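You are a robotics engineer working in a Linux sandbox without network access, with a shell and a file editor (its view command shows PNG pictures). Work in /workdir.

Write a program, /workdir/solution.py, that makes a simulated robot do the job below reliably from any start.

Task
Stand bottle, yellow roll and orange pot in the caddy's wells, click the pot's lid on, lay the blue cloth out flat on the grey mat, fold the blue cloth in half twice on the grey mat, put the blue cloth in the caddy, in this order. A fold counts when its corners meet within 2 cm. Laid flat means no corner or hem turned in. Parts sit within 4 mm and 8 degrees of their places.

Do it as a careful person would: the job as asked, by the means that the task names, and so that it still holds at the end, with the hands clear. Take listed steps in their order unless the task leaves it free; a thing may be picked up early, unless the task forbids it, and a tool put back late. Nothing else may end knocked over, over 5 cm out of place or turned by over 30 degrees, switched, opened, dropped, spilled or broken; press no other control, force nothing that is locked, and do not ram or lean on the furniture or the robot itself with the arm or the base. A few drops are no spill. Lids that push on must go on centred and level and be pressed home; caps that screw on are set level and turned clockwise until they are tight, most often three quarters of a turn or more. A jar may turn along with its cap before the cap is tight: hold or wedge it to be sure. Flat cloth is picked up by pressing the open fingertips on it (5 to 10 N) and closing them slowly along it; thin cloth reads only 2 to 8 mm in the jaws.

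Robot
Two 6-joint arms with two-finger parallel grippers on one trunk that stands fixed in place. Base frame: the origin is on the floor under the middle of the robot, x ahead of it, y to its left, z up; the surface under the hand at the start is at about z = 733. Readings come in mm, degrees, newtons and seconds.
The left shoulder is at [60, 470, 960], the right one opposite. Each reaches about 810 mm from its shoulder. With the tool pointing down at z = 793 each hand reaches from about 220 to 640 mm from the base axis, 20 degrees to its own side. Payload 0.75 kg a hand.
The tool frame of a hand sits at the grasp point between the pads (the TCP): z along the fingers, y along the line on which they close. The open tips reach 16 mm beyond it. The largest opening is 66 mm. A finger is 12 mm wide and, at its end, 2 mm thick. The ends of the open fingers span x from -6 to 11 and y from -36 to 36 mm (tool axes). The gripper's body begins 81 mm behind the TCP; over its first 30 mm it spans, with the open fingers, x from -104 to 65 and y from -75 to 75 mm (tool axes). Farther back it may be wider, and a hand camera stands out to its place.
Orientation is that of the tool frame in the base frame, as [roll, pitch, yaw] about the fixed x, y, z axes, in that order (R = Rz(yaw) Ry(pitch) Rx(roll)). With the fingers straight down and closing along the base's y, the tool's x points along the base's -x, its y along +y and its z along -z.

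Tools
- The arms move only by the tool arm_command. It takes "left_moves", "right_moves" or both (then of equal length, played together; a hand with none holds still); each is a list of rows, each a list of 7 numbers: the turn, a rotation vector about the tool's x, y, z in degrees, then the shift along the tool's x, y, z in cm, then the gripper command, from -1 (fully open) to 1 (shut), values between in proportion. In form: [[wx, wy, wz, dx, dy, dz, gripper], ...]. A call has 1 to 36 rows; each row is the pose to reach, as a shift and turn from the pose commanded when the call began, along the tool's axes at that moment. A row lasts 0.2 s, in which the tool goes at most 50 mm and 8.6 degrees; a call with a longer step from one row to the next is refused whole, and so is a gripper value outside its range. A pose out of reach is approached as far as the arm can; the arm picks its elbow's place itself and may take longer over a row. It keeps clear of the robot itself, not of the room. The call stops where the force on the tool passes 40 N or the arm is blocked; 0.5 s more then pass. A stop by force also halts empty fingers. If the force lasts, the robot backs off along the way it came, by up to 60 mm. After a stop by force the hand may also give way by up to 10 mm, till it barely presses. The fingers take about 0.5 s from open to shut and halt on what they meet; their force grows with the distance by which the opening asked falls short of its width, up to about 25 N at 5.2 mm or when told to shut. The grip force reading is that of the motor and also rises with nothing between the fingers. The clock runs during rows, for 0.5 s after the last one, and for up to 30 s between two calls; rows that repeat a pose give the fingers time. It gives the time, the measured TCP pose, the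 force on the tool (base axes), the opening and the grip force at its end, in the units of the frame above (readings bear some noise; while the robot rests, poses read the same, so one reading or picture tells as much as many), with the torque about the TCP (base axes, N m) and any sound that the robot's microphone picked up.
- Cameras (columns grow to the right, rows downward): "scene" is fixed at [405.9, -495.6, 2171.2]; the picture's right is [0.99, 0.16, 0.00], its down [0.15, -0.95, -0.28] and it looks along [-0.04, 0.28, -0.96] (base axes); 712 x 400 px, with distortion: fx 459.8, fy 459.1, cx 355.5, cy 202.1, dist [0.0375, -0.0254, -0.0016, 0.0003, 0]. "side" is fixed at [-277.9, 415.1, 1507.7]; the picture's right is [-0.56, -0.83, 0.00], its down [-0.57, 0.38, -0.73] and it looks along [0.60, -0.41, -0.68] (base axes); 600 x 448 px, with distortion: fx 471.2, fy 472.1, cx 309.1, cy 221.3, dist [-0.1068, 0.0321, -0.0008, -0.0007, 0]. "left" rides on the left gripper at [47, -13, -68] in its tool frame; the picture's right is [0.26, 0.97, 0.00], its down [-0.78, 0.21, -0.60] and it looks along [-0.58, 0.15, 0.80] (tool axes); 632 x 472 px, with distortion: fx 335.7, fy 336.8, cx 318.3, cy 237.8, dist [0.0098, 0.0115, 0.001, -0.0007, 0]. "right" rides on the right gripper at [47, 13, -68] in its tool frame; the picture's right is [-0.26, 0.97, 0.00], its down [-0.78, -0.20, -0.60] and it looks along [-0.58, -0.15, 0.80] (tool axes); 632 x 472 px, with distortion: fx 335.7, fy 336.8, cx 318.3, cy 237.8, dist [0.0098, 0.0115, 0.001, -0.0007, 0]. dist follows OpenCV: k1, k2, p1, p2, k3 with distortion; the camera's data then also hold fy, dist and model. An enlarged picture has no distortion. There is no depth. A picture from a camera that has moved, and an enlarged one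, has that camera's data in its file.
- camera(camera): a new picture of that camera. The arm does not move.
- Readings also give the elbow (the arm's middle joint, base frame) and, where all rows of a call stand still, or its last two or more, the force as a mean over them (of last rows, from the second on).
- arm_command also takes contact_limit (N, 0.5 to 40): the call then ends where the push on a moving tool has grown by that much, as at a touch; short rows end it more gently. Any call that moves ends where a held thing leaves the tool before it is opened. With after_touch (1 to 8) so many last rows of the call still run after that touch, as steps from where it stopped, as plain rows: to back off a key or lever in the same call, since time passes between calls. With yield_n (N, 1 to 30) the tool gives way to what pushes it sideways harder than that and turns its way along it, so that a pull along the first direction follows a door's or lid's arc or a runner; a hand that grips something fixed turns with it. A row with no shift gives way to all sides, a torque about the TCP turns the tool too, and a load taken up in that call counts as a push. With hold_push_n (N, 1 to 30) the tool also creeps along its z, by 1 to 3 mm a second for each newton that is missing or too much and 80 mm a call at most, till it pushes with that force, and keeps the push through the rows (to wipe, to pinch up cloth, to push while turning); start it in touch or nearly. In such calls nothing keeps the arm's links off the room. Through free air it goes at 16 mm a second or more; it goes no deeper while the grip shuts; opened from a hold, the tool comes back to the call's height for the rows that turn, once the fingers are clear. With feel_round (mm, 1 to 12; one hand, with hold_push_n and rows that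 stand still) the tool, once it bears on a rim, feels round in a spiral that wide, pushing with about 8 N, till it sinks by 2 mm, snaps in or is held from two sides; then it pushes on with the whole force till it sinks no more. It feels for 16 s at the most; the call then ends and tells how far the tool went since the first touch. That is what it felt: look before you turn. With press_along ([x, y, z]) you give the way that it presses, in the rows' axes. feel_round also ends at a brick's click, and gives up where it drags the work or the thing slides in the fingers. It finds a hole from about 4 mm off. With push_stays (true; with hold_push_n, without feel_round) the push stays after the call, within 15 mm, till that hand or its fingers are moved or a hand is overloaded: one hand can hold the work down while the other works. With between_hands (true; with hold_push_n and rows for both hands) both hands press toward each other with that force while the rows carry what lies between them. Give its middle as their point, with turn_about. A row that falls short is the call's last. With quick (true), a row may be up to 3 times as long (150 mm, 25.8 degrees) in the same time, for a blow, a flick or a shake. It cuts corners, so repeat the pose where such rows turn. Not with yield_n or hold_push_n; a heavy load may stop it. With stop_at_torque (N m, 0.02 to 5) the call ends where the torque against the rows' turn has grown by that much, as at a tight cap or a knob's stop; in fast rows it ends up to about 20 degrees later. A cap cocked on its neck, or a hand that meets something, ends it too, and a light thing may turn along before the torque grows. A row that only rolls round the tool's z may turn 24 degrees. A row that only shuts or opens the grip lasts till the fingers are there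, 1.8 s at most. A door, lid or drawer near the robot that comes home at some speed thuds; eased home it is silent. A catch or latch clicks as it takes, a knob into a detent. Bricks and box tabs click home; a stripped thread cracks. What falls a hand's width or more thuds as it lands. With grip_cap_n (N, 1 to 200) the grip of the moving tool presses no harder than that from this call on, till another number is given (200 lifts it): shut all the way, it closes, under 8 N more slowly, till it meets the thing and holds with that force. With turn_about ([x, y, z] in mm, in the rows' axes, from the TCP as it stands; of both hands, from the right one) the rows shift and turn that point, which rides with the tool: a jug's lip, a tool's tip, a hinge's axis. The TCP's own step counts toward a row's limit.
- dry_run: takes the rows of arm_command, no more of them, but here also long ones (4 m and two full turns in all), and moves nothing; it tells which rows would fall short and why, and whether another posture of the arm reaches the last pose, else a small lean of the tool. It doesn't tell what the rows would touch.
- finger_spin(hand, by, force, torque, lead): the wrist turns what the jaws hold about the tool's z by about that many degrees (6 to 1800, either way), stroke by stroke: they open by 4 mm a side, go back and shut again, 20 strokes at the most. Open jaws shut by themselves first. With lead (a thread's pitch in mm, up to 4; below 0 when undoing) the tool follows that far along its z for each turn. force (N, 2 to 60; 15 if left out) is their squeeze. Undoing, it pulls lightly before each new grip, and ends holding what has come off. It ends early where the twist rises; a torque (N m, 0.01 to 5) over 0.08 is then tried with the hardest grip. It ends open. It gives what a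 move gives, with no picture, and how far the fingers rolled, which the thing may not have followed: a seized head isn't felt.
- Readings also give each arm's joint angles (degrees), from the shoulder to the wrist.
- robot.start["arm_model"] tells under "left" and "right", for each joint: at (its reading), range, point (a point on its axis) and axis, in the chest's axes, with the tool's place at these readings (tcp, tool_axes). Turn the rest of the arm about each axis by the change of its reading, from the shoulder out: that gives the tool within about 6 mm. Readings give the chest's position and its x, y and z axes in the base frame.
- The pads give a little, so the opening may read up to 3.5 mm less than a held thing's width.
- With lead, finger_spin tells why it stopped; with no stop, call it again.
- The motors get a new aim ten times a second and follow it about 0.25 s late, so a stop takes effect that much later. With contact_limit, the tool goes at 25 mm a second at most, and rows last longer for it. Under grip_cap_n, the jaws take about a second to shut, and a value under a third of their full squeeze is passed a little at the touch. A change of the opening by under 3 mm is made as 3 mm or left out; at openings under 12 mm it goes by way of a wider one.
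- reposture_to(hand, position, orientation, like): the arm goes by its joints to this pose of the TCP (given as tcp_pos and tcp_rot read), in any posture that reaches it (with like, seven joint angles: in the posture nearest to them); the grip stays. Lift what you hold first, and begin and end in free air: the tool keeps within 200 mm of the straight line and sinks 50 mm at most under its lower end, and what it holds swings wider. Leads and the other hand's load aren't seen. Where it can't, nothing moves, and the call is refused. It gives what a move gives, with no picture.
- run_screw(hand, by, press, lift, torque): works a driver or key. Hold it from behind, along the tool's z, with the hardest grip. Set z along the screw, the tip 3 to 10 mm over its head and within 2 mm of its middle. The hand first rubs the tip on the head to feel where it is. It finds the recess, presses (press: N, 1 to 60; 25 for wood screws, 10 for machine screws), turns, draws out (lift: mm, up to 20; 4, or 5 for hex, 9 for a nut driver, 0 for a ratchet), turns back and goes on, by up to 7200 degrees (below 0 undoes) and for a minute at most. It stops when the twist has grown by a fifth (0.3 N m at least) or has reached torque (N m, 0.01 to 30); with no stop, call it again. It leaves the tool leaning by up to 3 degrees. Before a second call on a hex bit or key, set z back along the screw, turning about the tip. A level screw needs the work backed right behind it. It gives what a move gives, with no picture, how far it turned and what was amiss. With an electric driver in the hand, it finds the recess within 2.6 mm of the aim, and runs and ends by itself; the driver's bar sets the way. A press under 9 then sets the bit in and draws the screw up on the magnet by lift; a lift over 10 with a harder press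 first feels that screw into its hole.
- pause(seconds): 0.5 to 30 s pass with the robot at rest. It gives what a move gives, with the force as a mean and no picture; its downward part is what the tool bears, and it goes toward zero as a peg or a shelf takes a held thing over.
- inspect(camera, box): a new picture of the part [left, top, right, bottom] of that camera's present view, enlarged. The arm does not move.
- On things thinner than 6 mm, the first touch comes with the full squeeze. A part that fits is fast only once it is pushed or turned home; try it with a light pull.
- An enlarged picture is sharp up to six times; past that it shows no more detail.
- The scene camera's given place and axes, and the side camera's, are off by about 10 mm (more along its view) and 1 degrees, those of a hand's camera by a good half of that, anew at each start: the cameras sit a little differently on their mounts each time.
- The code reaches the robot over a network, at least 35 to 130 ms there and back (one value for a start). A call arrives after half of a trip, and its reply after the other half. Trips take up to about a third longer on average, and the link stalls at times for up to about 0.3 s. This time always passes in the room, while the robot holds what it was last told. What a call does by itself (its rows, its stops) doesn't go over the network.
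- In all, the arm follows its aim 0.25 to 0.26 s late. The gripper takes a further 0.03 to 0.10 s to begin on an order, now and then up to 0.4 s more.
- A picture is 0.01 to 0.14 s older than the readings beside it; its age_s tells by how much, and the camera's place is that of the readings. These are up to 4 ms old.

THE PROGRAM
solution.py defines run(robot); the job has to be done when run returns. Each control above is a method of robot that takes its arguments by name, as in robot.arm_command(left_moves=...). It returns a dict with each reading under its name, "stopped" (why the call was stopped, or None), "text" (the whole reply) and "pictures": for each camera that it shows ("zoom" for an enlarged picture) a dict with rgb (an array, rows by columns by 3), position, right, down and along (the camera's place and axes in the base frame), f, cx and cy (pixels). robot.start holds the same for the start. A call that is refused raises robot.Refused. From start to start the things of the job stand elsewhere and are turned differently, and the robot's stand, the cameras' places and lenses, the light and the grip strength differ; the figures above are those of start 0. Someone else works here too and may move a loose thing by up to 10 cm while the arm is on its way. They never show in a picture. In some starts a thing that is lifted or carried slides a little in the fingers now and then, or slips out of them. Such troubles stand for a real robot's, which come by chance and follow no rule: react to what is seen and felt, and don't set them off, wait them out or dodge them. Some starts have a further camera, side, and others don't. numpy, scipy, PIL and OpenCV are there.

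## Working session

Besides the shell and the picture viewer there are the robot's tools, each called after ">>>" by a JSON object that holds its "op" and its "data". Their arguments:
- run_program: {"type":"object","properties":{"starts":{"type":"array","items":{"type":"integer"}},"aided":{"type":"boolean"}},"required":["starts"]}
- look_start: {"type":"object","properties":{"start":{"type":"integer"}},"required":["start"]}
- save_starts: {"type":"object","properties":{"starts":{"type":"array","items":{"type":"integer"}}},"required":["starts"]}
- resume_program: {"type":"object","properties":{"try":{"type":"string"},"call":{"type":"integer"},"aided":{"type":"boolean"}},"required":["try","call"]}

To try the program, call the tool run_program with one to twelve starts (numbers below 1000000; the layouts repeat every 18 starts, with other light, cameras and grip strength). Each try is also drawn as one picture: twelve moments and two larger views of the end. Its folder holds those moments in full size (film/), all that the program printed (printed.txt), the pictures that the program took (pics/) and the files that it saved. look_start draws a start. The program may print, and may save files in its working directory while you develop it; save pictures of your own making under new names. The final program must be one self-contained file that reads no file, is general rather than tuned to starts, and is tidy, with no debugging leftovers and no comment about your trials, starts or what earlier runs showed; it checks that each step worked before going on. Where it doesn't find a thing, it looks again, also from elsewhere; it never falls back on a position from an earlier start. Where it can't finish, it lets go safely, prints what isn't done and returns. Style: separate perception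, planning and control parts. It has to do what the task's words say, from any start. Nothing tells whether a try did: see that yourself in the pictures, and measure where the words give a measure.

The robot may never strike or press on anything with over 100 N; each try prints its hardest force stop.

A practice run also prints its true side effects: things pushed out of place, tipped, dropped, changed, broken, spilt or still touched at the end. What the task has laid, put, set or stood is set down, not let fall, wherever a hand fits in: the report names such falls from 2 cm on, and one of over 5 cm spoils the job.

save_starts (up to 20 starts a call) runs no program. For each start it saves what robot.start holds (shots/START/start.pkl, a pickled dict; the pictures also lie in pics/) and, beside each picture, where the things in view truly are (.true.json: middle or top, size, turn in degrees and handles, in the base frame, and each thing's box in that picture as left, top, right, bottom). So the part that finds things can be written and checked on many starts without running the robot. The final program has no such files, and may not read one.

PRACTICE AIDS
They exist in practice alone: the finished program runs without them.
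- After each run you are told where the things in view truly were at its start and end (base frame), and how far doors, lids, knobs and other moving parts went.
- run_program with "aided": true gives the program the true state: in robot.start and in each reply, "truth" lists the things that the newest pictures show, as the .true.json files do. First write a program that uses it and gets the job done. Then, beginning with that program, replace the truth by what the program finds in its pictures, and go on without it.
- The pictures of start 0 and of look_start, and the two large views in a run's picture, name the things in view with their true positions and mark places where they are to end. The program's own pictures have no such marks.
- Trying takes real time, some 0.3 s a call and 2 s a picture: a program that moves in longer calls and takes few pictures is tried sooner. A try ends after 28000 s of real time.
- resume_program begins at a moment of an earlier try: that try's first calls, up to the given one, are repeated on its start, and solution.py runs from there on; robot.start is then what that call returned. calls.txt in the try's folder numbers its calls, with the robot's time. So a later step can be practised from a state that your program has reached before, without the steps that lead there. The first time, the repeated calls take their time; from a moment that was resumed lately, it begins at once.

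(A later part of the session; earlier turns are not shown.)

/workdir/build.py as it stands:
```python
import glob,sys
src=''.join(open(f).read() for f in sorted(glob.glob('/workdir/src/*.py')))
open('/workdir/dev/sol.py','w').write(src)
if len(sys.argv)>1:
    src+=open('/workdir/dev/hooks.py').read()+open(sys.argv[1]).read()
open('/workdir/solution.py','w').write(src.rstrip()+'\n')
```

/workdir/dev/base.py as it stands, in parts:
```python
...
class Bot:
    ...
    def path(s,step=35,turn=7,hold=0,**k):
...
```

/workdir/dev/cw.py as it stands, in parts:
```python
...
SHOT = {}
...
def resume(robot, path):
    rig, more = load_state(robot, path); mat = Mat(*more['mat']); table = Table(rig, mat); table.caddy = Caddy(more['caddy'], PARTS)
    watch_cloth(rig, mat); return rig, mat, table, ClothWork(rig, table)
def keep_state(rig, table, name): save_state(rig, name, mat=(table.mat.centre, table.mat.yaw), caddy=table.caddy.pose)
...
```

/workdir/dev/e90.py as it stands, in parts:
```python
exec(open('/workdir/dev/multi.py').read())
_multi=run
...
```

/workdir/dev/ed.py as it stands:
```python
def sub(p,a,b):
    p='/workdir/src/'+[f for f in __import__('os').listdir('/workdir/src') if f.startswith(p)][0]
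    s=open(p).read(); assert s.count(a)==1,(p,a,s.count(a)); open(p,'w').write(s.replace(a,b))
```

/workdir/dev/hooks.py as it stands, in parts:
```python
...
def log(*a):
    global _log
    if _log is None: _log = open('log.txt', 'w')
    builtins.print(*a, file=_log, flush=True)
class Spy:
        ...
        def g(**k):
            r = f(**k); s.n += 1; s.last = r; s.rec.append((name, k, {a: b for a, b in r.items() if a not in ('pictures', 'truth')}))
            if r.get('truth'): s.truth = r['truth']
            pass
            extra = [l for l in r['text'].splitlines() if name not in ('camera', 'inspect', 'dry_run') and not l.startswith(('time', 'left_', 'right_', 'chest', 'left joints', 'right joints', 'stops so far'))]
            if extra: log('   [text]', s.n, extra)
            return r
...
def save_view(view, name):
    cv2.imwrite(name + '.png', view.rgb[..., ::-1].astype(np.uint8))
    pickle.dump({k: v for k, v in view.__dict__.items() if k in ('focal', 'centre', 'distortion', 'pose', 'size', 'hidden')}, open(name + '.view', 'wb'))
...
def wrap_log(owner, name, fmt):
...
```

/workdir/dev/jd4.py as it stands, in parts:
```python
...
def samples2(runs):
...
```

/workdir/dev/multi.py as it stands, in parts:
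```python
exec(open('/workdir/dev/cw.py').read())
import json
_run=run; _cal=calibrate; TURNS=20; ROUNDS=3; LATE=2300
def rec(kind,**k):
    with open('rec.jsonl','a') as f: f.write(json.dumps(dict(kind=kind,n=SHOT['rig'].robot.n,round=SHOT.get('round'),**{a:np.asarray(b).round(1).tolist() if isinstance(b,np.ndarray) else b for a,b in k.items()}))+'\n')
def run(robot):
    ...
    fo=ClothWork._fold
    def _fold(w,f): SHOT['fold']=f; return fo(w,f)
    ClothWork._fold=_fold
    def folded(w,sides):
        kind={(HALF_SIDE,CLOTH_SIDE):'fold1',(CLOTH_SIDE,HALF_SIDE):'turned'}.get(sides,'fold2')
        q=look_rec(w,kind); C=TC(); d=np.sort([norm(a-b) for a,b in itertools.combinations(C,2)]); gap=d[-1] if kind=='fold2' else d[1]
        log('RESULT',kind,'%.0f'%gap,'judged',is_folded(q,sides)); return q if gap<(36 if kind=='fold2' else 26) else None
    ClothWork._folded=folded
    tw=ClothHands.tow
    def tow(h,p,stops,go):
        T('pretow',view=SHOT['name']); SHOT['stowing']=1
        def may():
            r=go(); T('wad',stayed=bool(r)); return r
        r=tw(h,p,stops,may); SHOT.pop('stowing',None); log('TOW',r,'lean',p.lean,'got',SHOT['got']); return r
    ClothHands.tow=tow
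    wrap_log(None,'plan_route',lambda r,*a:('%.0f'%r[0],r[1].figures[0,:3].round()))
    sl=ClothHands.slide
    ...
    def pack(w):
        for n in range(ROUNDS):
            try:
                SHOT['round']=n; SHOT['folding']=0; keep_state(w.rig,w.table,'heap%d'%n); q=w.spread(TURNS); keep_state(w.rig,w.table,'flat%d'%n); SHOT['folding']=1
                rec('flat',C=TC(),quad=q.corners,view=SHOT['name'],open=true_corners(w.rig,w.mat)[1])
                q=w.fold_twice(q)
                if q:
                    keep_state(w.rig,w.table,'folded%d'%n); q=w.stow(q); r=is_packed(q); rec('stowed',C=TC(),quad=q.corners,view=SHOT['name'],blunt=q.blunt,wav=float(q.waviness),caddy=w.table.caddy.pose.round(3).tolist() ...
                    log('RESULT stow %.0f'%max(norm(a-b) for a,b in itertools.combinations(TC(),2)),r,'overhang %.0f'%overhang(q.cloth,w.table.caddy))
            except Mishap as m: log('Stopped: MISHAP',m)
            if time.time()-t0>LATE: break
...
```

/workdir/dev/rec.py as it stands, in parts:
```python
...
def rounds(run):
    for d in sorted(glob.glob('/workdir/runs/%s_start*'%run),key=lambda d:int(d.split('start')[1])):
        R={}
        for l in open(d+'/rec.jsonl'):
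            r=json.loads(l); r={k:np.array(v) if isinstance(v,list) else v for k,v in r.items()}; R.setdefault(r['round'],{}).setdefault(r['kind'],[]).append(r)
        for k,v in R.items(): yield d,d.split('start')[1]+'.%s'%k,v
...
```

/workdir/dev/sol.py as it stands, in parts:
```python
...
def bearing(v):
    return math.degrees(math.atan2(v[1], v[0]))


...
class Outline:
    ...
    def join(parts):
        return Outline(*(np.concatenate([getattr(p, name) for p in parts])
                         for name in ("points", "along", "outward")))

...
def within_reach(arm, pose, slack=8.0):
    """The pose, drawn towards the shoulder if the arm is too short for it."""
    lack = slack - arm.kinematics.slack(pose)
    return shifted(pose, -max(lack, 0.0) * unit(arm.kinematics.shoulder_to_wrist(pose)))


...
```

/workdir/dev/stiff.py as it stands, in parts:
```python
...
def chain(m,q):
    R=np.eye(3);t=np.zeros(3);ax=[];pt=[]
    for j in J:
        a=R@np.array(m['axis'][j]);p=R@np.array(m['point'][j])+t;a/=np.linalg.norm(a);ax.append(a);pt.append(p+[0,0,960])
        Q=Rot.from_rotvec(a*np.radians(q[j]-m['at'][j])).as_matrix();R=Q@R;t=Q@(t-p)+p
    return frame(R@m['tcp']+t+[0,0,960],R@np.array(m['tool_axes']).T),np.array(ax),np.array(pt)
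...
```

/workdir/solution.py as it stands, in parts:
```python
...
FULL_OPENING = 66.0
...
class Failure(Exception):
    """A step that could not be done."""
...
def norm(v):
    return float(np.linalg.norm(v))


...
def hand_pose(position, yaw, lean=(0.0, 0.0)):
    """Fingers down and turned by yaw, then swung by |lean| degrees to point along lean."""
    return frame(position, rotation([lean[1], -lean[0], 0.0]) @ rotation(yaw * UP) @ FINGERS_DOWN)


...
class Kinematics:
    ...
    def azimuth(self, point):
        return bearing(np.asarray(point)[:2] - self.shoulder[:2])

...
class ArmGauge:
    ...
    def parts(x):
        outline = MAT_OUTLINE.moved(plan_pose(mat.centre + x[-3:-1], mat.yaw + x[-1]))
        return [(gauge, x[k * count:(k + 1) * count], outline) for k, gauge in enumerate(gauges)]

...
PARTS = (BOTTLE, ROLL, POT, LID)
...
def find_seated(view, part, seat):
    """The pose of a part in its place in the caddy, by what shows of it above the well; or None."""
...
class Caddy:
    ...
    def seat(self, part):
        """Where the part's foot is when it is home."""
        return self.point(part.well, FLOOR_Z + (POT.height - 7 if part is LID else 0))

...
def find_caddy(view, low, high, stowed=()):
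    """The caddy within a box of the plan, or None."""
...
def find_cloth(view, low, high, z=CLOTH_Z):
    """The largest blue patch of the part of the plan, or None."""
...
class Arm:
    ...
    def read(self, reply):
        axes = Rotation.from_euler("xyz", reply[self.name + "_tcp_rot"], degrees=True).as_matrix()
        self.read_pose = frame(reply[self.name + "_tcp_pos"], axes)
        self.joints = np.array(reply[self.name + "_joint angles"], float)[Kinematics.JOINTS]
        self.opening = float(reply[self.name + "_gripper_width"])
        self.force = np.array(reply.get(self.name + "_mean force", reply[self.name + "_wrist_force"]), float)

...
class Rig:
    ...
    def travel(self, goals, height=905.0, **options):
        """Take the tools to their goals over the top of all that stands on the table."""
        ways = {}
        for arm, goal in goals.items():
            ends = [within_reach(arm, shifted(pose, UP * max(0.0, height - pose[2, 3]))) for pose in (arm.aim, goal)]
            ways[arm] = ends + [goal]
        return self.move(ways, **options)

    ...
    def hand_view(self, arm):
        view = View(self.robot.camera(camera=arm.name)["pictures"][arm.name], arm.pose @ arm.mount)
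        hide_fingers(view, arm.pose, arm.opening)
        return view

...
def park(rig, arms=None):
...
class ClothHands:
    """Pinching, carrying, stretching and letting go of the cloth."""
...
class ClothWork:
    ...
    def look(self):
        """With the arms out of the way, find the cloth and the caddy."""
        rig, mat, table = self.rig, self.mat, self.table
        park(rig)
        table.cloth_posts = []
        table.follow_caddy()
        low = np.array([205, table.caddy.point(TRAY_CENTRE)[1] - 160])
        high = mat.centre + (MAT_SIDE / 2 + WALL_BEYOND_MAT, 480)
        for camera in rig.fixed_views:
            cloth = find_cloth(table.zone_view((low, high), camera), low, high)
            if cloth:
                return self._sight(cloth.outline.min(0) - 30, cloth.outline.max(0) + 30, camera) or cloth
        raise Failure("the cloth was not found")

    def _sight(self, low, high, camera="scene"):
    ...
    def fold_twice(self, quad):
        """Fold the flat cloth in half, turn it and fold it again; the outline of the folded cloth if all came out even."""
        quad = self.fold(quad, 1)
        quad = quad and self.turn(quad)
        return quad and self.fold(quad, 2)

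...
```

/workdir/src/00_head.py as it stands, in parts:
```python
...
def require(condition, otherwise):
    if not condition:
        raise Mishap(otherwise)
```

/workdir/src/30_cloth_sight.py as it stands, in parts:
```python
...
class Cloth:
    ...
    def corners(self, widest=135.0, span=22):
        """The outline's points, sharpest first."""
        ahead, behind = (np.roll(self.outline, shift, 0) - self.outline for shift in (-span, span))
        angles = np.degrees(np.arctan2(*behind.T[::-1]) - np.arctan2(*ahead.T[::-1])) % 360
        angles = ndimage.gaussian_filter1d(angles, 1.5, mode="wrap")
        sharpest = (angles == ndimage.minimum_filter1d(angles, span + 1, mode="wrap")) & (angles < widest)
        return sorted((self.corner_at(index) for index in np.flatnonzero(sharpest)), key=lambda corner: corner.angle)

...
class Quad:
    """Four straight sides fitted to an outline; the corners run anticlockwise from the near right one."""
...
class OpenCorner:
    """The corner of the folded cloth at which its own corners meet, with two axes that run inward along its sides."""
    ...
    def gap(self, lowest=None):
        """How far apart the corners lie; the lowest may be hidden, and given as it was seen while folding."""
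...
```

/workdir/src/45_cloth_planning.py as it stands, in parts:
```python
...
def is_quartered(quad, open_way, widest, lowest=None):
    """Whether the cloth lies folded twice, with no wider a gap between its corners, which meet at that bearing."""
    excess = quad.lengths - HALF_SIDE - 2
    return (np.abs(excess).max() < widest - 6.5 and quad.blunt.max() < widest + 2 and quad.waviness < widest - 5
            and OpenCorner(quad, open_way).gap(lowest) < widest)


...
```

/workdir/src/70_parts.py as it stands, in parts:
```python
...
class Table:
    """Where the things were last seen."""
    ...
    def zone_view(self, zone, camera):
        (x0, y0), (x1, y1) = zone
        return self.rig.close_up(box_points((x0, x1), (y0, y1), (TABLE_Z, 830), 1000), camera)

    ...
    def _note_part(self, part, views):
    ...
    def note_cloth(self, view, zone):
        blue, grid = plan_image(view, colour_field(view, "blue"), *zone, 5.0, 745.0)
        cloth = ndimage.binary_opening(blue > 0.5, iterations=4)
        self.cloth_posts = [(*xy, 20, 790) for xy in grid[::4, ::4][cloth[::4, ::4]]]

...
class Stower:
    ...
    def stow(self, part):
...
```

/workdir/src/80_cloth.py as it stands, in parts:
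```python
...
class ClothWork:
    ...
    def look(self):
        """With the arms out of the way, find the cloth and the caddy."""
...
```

```bash
cd /workdir && python3 build.py && cd dev && cat > jd7.py <<'E'
from jd4 import *
import time
S=samples2(sys.argv[1:]); H={}
for run in sys.argv[1:]:
  for d,n,R in rounds(run):
    if 'fold2' in R: H[n+'f']=R['held'][-1]['target'][0]
o=[]
for s in sorted(S,key=lambda s:(s['name'][-1],s['gap'])):
    q=s['quad']; way=bearing(q.corners[s['k']]-q.corners.mean(0)); t=time.process_time(); g=OpenCorner(q,way).gap(H.get(s['name'])); w=17.5+.5*(s['name'][-1]=='s')
    o.append('%s %.0f/%.0f%s'%(s['name'],s['gap'],g,'+' if is_quartered(q,way,w,H.get(s['name'])) else '-' if g>=w else '-shape'))
print('  '.join(o), time.process_time()-t)
E
python3 jd7.py 124 119; sed -n 1,100p ../src/70_parts.py
```

```text
72.1f 9/10+  67.0f 10/6+  101.0f 10/6+  74.1f 12/14+  93.0f 12/8+  64.1f 13/13+  64.0f 13/11+  70.1f 14/21-  91.1f 14/16+  99.0f 15/13+  95.1f 15/13+  91.0f 15/22-  72.0f 15/21-  62.0f 15/14+  101.1f 16/18-  95.2f 16/8+  97.1f 17/18-  105.1f 17/22-  98.2f 17/19-  90.0f 17/17+  104.0f 18/16+  77.2f 20/23-  73.1f 20/20-  101.2f 21/13+  73.0f 22/17+  74.0f 22/22-  96.0f 23/30-  71.1f 23/20-  98.1f 23/60-  98.0f 24/19-  67.1f 27/19-  90.1f 27/28-  62.1f 27/27-  99.1f 28/34-  63.0f 30/26-  96.1f 32/63-  105.0f 62/32-  77.1f 66/34-  99.2f 158/17+  93.0s 11/9+  101.0s 13/8+  101.1s 13/10+  98.2s 14/16+  95.1s 17/14+  97.1s 18/20-  104.0s 18/15+  91.0s 19/23-  101.2s 20/20-  98.1s 20/24-  99.0s 20/19-  95.2s 21/25-  90.0s 21/12+  98.0s 21/28-  105.1s 22/25-  91.1s 22/23-  99.1s 22/3-shape  96.0s 23/8+  90.1s 31/27-  96.1s 41/59- 0.05237327000000036
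# =============================================================================
# Control: keeping track of the table
# =============================================================================

class Table:
    """Where the things were last seen."""

    def __init__(self, rig, mat):
        self.rig, self.mat = rig, mat
        self.caddy, self.parts, self.cloth_posts = None, {}, []
        far = mat.centre[0] + MAT_SIDE / 2 + WALL_BEYOND_MAT
        self.zones = [((220, mat.centre[1] + y0), (far, mat.centre[1] + y1))
                      for y0, y1 in ((120, 500), (-220, 200), (-620, -140))]

    @property
    def stowed(self):
        return self.caddy.stowed if self.caddy else []

    def floor(self, xy):
        return np.where(self.caddy.covers(xy), FLOOR_Z, self.mat.floor(xy))

    def zone_view(self, zone, camera):
        (x0, y0), (x1, y1) = zone
        return self.rig.close_up(box_points((x0, x1), (y0, y1), (TABLE_Z, 830), 1000), camera)

    def survey(self):
        """With the arms out of the way, find the caddy, the parts that are in it and the others."""
        park(self.rig)
        views, self.parts = [], {}
        for camera in self.rig.fixed_views:
            views += [(self.zone_view(zone, camera), zone) for zone in self.zones]
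            if camera == "scene":
                self._note_caddy(views)
                self.note_cloth(*views[0])
            unsure = [part for part in self.stowed if find_seated(views[2][0], part, self.caddy.seat(part)) is None]
            for part in PARTS:
                if part not in self.parts and (part not in self.stowed or part in unsure):
                    self._note_part(part, views[-3:])
            if all(part in self.parts or part in self.stowed for part in PARTS):
                break

    def _note_caddy(self, views):
        for view, zone in views[::-1]:
            caddy = find_caddy(view, *zone, self.stowed)
            if caddy:
                self.caddy = caddy
                return
        raise Failure("the caddy was not found")

    def _note_part(self, part, views):
        def best(lying):
            finds = [find_part(view, part, (low[0], max(low[1], self.mat.centre[1] - 490)), high, self.floor, lying)
                     for view, (low, high) in views]
            return max(finds, key=lambda find: find[0])

        share, pose = best(False)
        if share < 0.75 and part is not LID:
            share, pose = max((share, pose), best(True), key=lambda find: find[0])
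        if share > SEEN:
            if norm((pose[:3, 3] - self.caddy.seat(part))[:2]) < 8 and part is not LID:
                self.stowed.extend({part} - set(self.stowed))
            elif part not in self.stowed or (share > 0.7 and norm((pose[:3, 3] - self.caddy.seat(part))[:2]) > 45):
                self.parts[part] = pose
                self.caddy.stowed = [other for other in self.stowed if other is not part]

    def note_cloth(self, view, zone):
        blue, grid = plan_image(view, colour_field(view, "blue"), *zone, 5.0, 745.0)
        cloth = ndimage.binary_opening(blue > 0.5, iterations=4)
        self.cloth_posts = [(*xy, 20, 790) for xy in grid[::4, ::4][cloth[::4, ::4]]]

    def obstacles(self, without=None):
        walls = Outline.polygon(TRAY_CENTRE + rectangle(TRAY_HALF, TRAY_HALF), 0, 18).points
        posts = self.cloth_posts + [(*self.caddy.point(xy)[:2], 7, RIM_Z) for xy in walls]
        for part in PARTS:
            posts.append((*self.caddy.seat(part)[:2], part.radius + 4, RIM_Z))
            pose = frame(self.caddy.seat(part)) if part in self.stowed else self.parts.get(part)
            if part is not without and pose is not None:
                top = part.hull(pose)[:, 2].max()
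                posts += [(*apply(pose, UP * z)[:2], part.radius, top) for z in np.linspace(0, part.height, 4)]
        return Obstacles(self.mat, posts)

    def refit_caddy(self, view, hold):
        """Take the caddy's place from a hand camera's picture; False if that doesn't show it there."""
        for part in self.stowed:
            view.hide(part.hull(frame(self.caddy.seat(part))), margin=4)
        view.hide(hold.part.hull(hold.pose), margin=2)
        caddy, share = self.caddy.fitted(view, least_seen=0.12)
        if share > 0.45:
            self.caddy = caddy
        return share > 0.45

    def follow_caddy(self):
        """With the arms out of the way, keep up with the caddy's place, though the cloth may cover some of it."""
        view = self.zone_view(self.zones[2], "scene")
        caddy, share = self.caddy.fitted(view)
        self.caddy = caddy if share > 0.6 else find_caddy(view, *self.zones[2], self.stowed) or self.caddy

    def caddy_stayed(self):
        """Whether a fixed camera shows the caddy where it was, though an arm may hide some of it."""
        for camera in self.rig.fixed_views:
```

```bash
cd /workdir && sed -n 100,200p src/70_parts.py
```

```text
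        for camera in self.rig.fixed_views:
            caddy, share = self.caddy.fitted(self.zone_view(self.zones[2], camera))
            if share > 0.3 and norm(caddy.seat(POT) - self.caddy.seat(POT)) < 5:
                return True
        return False


# =============================================================================
# Control: putting the round parts in the caddy
# =============================================================================

class Stower:
    """Brings the round parts to the caddy: the left hand passes them over the mat to the right one."""

    TRIES = 12
    CARRY_HEIGHT = 14.0

    def __init__(self, rig, table):
        self.rig, self.table = rig, table

    def stow(self, part):
        table = self.table
        for _ in range(self.TRIES):
            if part in table.stowed:
                return
            try:
                if part in table.parts:
                    self._advance(part, table.parts[part])
            except Mishap as mishap:
                print(f"{mishap}; looking again")
            table.survey()
        if part not in table.stowed:
            raise Failure(f"the {part.name} could not be put in its place")

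    def _advance(self, part, pose):
        """Take the part one stage further."""
        rig, table = self.rig, self.table
        obstacles, seat = table.obstacles(part), table.caddy.seat(part)
        facing = bearing(table.caddy.point((0, 40)) - seat)
        arms = (rig.right, rig.left) if table.mat.local(pose[:2, 3])[1] < 100 else (rig.left, rig.right)
        for arm in arms:
            goal = seat if arm is rig.right else relay_spot(table.mat, obstacles)

            def planner(pose):
                if tilt(pose) > 45:
                    return plan_righting(arm, part, pose, obstacles)
                return plan_transfer(arm, part, pose[:3, 3], goal, obstacles, facing if arm is rig.right else None)

            if planner(pose):
                hold, yaw = self._take(arm, part, pose, planner)
                if yaw is None:
                    self._put_aside(hold, "lay on its side")
                elif arm is rig.left:
                    self._carry(hold, goal, yaw)
                    self._set_down(hold, goal, yaw)
                else:
                    self._insert(hold, yaw)
                return
        raise Mishap(f"neither hand reaches the {part.name}")

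    @staticmethod
    def _depth(part):
        return 7.0 if part is LID else RIM_Z - FLOOR_Z

    def _take(self, arm, part, pose, planner):
        """Look at the part from just above it, then grip it; returns the hold and the hand's yaw for the goal."""
        rig, table, lying, plan = self.rig, self.table, tilt(pose) > 45, None
        over = 14 + (part.radius if lying else part.height - part.grip_height)
        for _ in range(6):
            if plan is None:
                plan = planner(pose)
                if plan is None:
                    raise Mishap(f"the {part.name} is out of this hand's reach")
                hover = shifted(grasp_pose(part, pose, *plan[:2]), (over + 24) * UP)
                rig.travel({arm: within_reach(arm, hover)}, opening=part_opening(part), rest=2)
            share, seen = find_part(rig.hand_view(arm), part, pose[:2, 3] - 130, pose[:2, 3] + 130, table.floor, lying)
            if share < SEEN:
                raise Mishap(f"the {part.name} is no longer where it was")
            moved = max(norm(apply(seen, z * UP)[:2] - apply(pose, z * UP)[:2]) for z in (0, part.height))
            pose = frame(at_height(seen[:2, 3], table.floor(seen[:2, 3]) + lying * part.radius), seen[:3, :3])
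            grasp = grasp_pose(part, pose, *plan[:2])
            if moved > 12:
                plan = None
            elif moved < 2.5 and pose_gap(arm.pose, shifted(grasp, over * UP))[0] < 4:
                break
            else:
                rig.go(arm, shifted(grasp, over * UP), tolerance=1.5, speed=80, rest=1)
        else:
            raise Mishap(f"the hand could not be brought over the {part.name}")
        if not rig.go(arm, shifted(grasp, 8 * UP), speed=80, contact_limit=14):
            raise Mishap(f"the fingers met something beside the {part.name}")
        rig.go(arm, grasp, speed=40, rest=1)
        rig.set_opening([arm], part.grip_width + 4, rows=2)
        rig.set_opening([arm], 0, pressing=True)
        if abs(arm.opening - part.grip_width) > 5:
            rig.set_opening([arm], part_opening(part))
            raise Mishap(f"the {part.name} was missed")
        grip = inverse(arm.pose) @ pose
        grip[1, 3] -= apply(grip, part.grip_height * UP)[1]
        return Hold(arm, part, arm.pose @ grip), plan[2]
```

```bash
cd /workdir && cat > /tmp/e2.py <<'E'
import sys; sys.path.insert(0,'/workdir/dev')
from ed import sub
s=open('/workdir/src/70_parts.py').read(); i=s.index('    def survey(self):'); j=s.index('    def _note_part(')
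open('/workdir/src/70_parts.py','w').write(s[:i]+'''    def hand_sights(self):
        """Pictures of the zones from the hands' cameras, each with its zone."""
        rig, views = self.rig, []
        for arm, zone in zip((rig.left, rig.left, rig.right), self.zones):
            spot = np.array([300.0, np.mean(zone, 0)[1], 1000.0])
            rig.travel({arm: hand_pose(spot, arm.kinematics.azimuth(spot))}, opening=FULL_OPENING, rest=2)
            views.append((rig.hand_view(arm), zone))
            park(rig, [arm])
        return views

    def sights(self):
        """Pictures of the zones from each fixed camera in turn, and at last from the hands."""
        for camera in self.rig.fixed_views:
            yield [(self.zone_view(zone, camera), zone) for zone in self.zones]
        yield self.hand_sights()

    def survey(self):
        """With the arms out of the way, find the caddy, the parts that are in it and the others."""
        park(self.rig)
        sights = self.sights()
        views = next((views for views in sights if self._note_caddy(views)), None)
        if views is None:
            raise Failure("the caddy was not found")
        self.parts = {}
        self.note_cloth(*views[0])
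        unsure = [part for part in self.stowed if find_seated(views[2][0], part, self.caddy.seat(part)) is None]
        for views in itertools.chain([views], sights):
            for part in PARTS:
                if part not in self.parts and (part not in self.stowed or part in unsure):
                    self._note_part(part, views)
            if all(part in self.parts or part in self.stowed for part in PARTS):
                break

    def _note_caddy(self, views):
        for view, zone in views[::-1]:
            caddy = find_caddy(view, *zone, self.stowed)
            if caddy:
                self.caddy = caddy
                return True
        return False

'''+s[j:])
sub('80','''        raise Failure("the cloth was not found")
''','''        finds = [find_cloth(view, low, high) for view, _ in table.hand_sights()]
        require(any(finds), "the cloth was not found")
        return max(filter(None, finds), key=lambda cloth: cloth.spread)
''')
s=open('/workdir/dev/multi.py').read()
i=s.index('    def folded(w,sides):'); j=s.index('    tw=ClothHands.tow')
s=s[:i]+'''    def qrec(kind,q,**k): rec(kind,C=TC(),quad=q.corners,view=SHOT['name'],blunt=q.blunt,wav=float(q.waviness),**k)
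    ih=is_halved; iq=is_quartered
    def halved(q):
        r=ih(q); kind='fold1' if q.lengths[0]<q.lengths[1] else 'turned'; qrec(kind,q,ok=bool(r)); d=np.sort([norm(a-b) for a,b in itertools.combinations(TC(),2)])
        log('RESULT',kind,'%.0f'%d[1],'judged',r); return r
    def quartered(q,way,widest,lowest=None):
        r=iq(q,way,widest,lowest); v=OpenCorner(q,way).gap(lowest); kind='fold2' if lowest is not None else 'stowed' if widest<19 else 'moved'; qrec(kind,q,ok=bool(r),vis=float(v),way=float(way))
        log('RESULT',kind,'%.0f/%.0f'%(max(norm(a-b) for a,b in itertools.combinations(TC(),2)),v),'judged',r); return r
    g['is_halved']=halved; g['is_quartered']=quartered
    wrap_log(None,'overhang',lambda r,*a:('%.0f'%r,))
    sv=Table.survey
    def survey(t):
        sv(t)
        if not SHOT.get('tested'):
            SHOT['tested']=1; was=dict(t.parts); V=t.hand_sights(); t.parts={}
            for part in PARTS: t._note_part(part,V)
            log('HANDS',[(p.name,round(norm(t.parts[p][:3,3]-was[p][:3,3])) if p in t.parts and p in was else None) for p in PARTS],[bool(find_caddy(v,*z,[])) for v,z in V],[bool(find_cloth(v,*z)) for v,z in V]); t.parts=was
    Table.survey=survey
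'''+s[j:]
i=s.index("                q=w.fold_twice(q)"); j=s.index("            except Mishap")
s=s[:i]+'''                q=w.fold_twice(q,17.5); keep_state(w.rig,w.table,'folded%d'%n); w.stow(q,17.5); log('RESULT accepted True')
'''+s[j:]
s=s.replace('TURNS=20; ROUNDS=3; LATE=2300','TURNS=40; ROUNDS=6; LATE=2900').replace("log('Stopped: MISHAP',m)","log('Stopped:',m)")
open('/workdir/dev/multi.py','w').write(s)
E
python3 /tmp/e2.py && python3 build.py dev/multi.py && python3 -m pyflakes solution.py 2>/dev/null | head; python3 -c "
import importlib.util,sys
sp=importlib.util.spec_from_file_location('s','/workdir/solution.py'); m=importlib.util.module_from_spec(sp); sp.loader.exec_module(m); print('ok')"; cat dev/t60.py | head -30
```

```text
ok
from util import *
import time,types
def scene(k,shift=(0,0),dyaw=0):
    st=pickle.load(open('/workdir/shots/%d/start.pkl'%k,'rb')); rig=Rig(types.SimpleNamespace(start=st))
    t=json.load(open(sorted(glob.glob('/workdir/shots/%d/pics/*scene*.true.json'%k))[0]))['things']
    m=[x for x in t if x['name']=='grey mat'][0]['top']; c=[x for x in t if x['name']=='caddy' and 'centre' in x][0]
    mat=Mat(np.array(m[:2]),0.); table=Table(rig,mat); table.caddy=Caddy(plan_pose(np.array(c['centre'][:2])+shift,c['yaw']+dyaw,TABLE_Z),PARTS)
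    return rig,mat,table
if __name__=='__main__':
  for k in range(18):
    rig,mat,table=scene(k); ob=table.obstacles(); t0=time.time()
    flat=Quad(Cloth(flat_place(mat)+rectangle(HALF_SIDE,HALF_SIDE))); f=Fold(flat,1,mat); ok1=f.plan(rig.arms,ob)
    strip=Quad(Cloth(f.target.mean(0)-(73,0)+rectangle(73,HALF_SIDE))); tn=plan_turn(rig.arms,strip,mat,ob)
    centre=np.array([near_edge(mat)+10+73,tn.goal[1] if tn else 0]); corner=centre+73; t1=time.time()
    brinks=[Brink(rig.right,mat,turn,ob) for turn in (-90,180,90)]
    S=[list(b.shoves(centre,corner)) for b in brinks]; cost,(stops,outw)=cheapest(s for x in S for s in x); t2=time.time()
    last=apply(stops[-1][rig.right],TIPS)[:2]; O=last+103*outw
    p=next(filter(None,(b.plan_pinch(last,O) for b in brinks))); s=plan_stowing(p,table.caddy,ob)
    wells=bearing(table.caddy.point((0,0))-table.caddy.point(TRAY_CENTRE)); both=[Stowing(p,table.caddy,wells+t,ob).cost() for t in (45,-45)]
    print(k,ok1,tn and tn.goal,[len(x) for x in S],'cost %.0f'%cost,'O',(O-mat.centre).round(),'lean',p.lean,len(stops),'| way',s and round(wrap(s.way)),s and s.lean,s and round(s._room(s.lean)),np.array(both),'t %.1f %.1f %.1f'%(t1-t0,t2-t1,time.time()-t2))
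```

```bash
cd /workdir && cat > dev/smoke.py <<'E'
exec(open('/workdir/dev/cw.py').read())
def run(robot):
    robot=Spy(robot); rig,mat,table,work=resume(robot,'/workdir/runs/107_start40/folded0.pkl'); SHOT['folding']=1
    V=table.hand_sights()
    for k,(v,z) in enumerate(V): save_view(v,'h_%d'%k)
    log([bool(find_caddy(v,*z,table.stowed)) for v,z in V],[find_cloth(v,*z) and find_cloth(v,*z).spread for v,z in V])
    table.survey(); log(table.parts,[p.name for p in table.stowed])
    wrap_log(OpenCorner,'gap',lambda r,*a:(r,))
    q=Quad(work.look()); log(is_quartered(q,45.,17.5))
    try: work.stow(q,22); log('OK')
    except Mishap as m: log(m)
E
python3 build.py dev/smoke.py; python3 -c "import pyflakes" 
```

```text
Traceback (most recent call last):
  File "<string>", line 1, in <module>
    import pyflakes
ModuleNotFoundError: No module named 'pyflakes'
```

>>> {"op": "resume_program", "data": {"try": "107_start40", "call": 605, "aided": true}}

```text
start 40: the program ran to its end; ended at 779 s after 36 calls; force stops 0; side effects: none; picture: runs/125_start40/film.png
truly, at the start (base frame, mm): caddy middle [445.0, -421.0, 745.0], turned 124.0 degrees; small cleaner bottle middle [378.0, 152.0, 782.0], turned -74.0 degrees; bag roll middle [413.0, 332.0, 772.0], turned -99.0 degrees; shard pot middle [305.0, 357.0, 760.0], turned 19.0 degrees; shard pot lid middle [272.0, 181.0, 743.0], turned -93.0 degrees; blue cloth middle [563.0, 232.0, 749.0], its own corners [[578.0, 329.0, 731.0], [577.0, 238.0, 731.0], [502.0, 91.0, 734.0], [646.0, 225.0, 732.0]], 27% lying open; grey mat top [425.0, -71.0, 733.0], turned -90.0 degrees; caddy top [474.0, -402.0, 734.0], turned 124.0 degrees
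truly, at the end (base frame, mm): caddy middle [445.0, -421.0, 745.0], turned 124.0 degrees; small cleaner bottle middle [403.0, -535.0, 786.0], turned -1.0 degrees; bag roll middle [320.0, -411.0, 776.0], turned -117.0 degrees; shard pot middle [360.0, -471.0, 764.0], turned -17.0 degrees; shard pot lid middle [360.0, -471.0, 801.0], turned -71.0 degrees; blue cloth middle [458.0, -407.0, 739.0], its own corners [[451.0, -307.0, 735.0], [456.0, -315.0, 746.0], [466.0, -306.0, 735.0], [452.0, -310.0, 739.0]], 27% lying open; grey mat top [425.0, -71.0, 733.0], turned -90.0 degrees; caddy top [474.0, -401.0, 734.0], turned 124.0 degrees
truly, parts that move: white order box left back ear turns from 90 (shut) to 0 (open) degrees: 0 at the start, 0 to 0 on the way, 0 at the end; white order box left lid wing turns from 90 (shut) to 0 (open) degrees: 0 at the start, 0 to 0 on the way, 0 at the end; white order box left side turns from 90 (shut) to 0 (open) degrees: 0 at the start, 0 to 0 on the way, 0 at the end; white order box lid flap turns from 90 (shut) to 0 (open) degrees: 0 at the start, 0 to 0 on the way, 0 at the end; white order box lid turns from 90 (shut) to 0 (open) degrees: -0 at the start, -0 to -0 on the way, -0 at the end
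```

```bash
cd /workdir && cut -c1-200 runs/125_start40/log.txt; python3 build.py dev/multi.py
```

```text
   [text] 5 ['left hand out of reach, approached as far as the arm can: row 9 (row 9: the arm is stretched; short by 17.0 mm and 0.0 degrees)']
   [text] 610 ['left hand out of reach, approached as far as the arm can: row 9 (row 9: the arm is stretched; short by 17.0 mm and 0.0 degrees)']
LOOK 615 0.26  gaps [14. 16.  6. 22.  9. 16.] [[450, 71, 734], [445, 63, 744], [465, 64, 734], [450, 67, 738]]
LOOK 615 0.26 spread 0.25 diam 204 len [147. 149. 154. 147.] skew 3 blunt [ 2.  12.6  8.3 22.9] wav 14.8 c [-37.  56.] gaps [14. 16.  6. 22.  9. 16.] [[450, 71, 734], [445, 63, 744], [465, 64, 734], [
LOOK 615 0.26 spread 0.25 diam 204 len [147. 149. 154. 147.] skew 3 blunt [ 2.  12.6  8.3 22.9] wav 14.8 c [-37.  56.] gaps [14. 16.  6. 22.  9. 16.] [[450, 71, 734], [445, 63, 744], [465, 64, 734], [
LOOK 615 0.26  gaps [14. 16.  6. 22.  9. 16.] [[450, 71, 734], [445, 63, 744], [465, 64, 734], [450, 67, 738]]
[False, False, True] [None, 0.24666974965246885, None]
{} ['bottle', 'roll', 'pot', 'lid']
LOOK 621 0.26 spread 0.26 diam 204 len [145. 150. 155. 149.] skew 2 blunt [0.5 8.1 7.6 1.2] wav 1.3 c [-39.  58.] gaps [14. 16.  6. 22.  9. 16.] [[450, 71, 734], [445, 63, 744], [465, 64, 734], [450, 
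     .gap 18.979811387804848
False
LOOK 641 0.27 spread 0.27 diam 206 len [152. 146. 151. 146.] skew 3 blunt [2.1 1.5 1.7 9.8] wav 7.8 c [  39. -336.] gaps [14. 15.  5. 17.  9. 15.] [[459, -302, 735], [464, -310, 746], [474, -301, 735]
     .gap 19.838208615586826
OK
```

```bash
cd /workdir && python3 - <<'E'
import sys; sys.path.insert(0,'/workdir/dev')
from ed import sub
sub('70','''            rig.travel({arm: hand_pose(spot, arm.kinematics.azimuth(spot))}, opening=FULL_OPENING, rest=2)
''','''            lookout = within_reach(arm, hand_pose(spot, arm.kinematics.azimuth(spot)))
            rig.travel({arm: lookout}, opening=FULL_OPENING, rest=2)
''')
E
grep -n "def within_reach" -A12 src/*.py; python3 build.py dev/multi.py
```

```text
src/40_planning.py:85:def within_reach(arm, pose, slack=8.0):
src/40_planning.py-86-    """The pose, drawn towards the shoulder if the arm is too short for it."""
src/40_planning.py-87-    lack = slack - arm.kinematics.slack(pose)
src/40_planning.py-88-    return shifted(pose, -max(lack, 0.0) * unit(arm.kinematics.shoulder_to_wrist(pose)))
src/40_planning.py-89-
src/40_planning.py-90-
src/40_planning.py-91-# =============================================================================
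src/40_planning.py-92-# Planning: taking and placing the round parts
src/40_planning.py-93-# =============================================================================
src/40_planning.py-94-
src/40_planning.py-95-def part_opening(part):
src/40_planning.py-96-    return min(part.grip_width + 24.0, FULL_OPENING)
src/40_planning.py-97-
```

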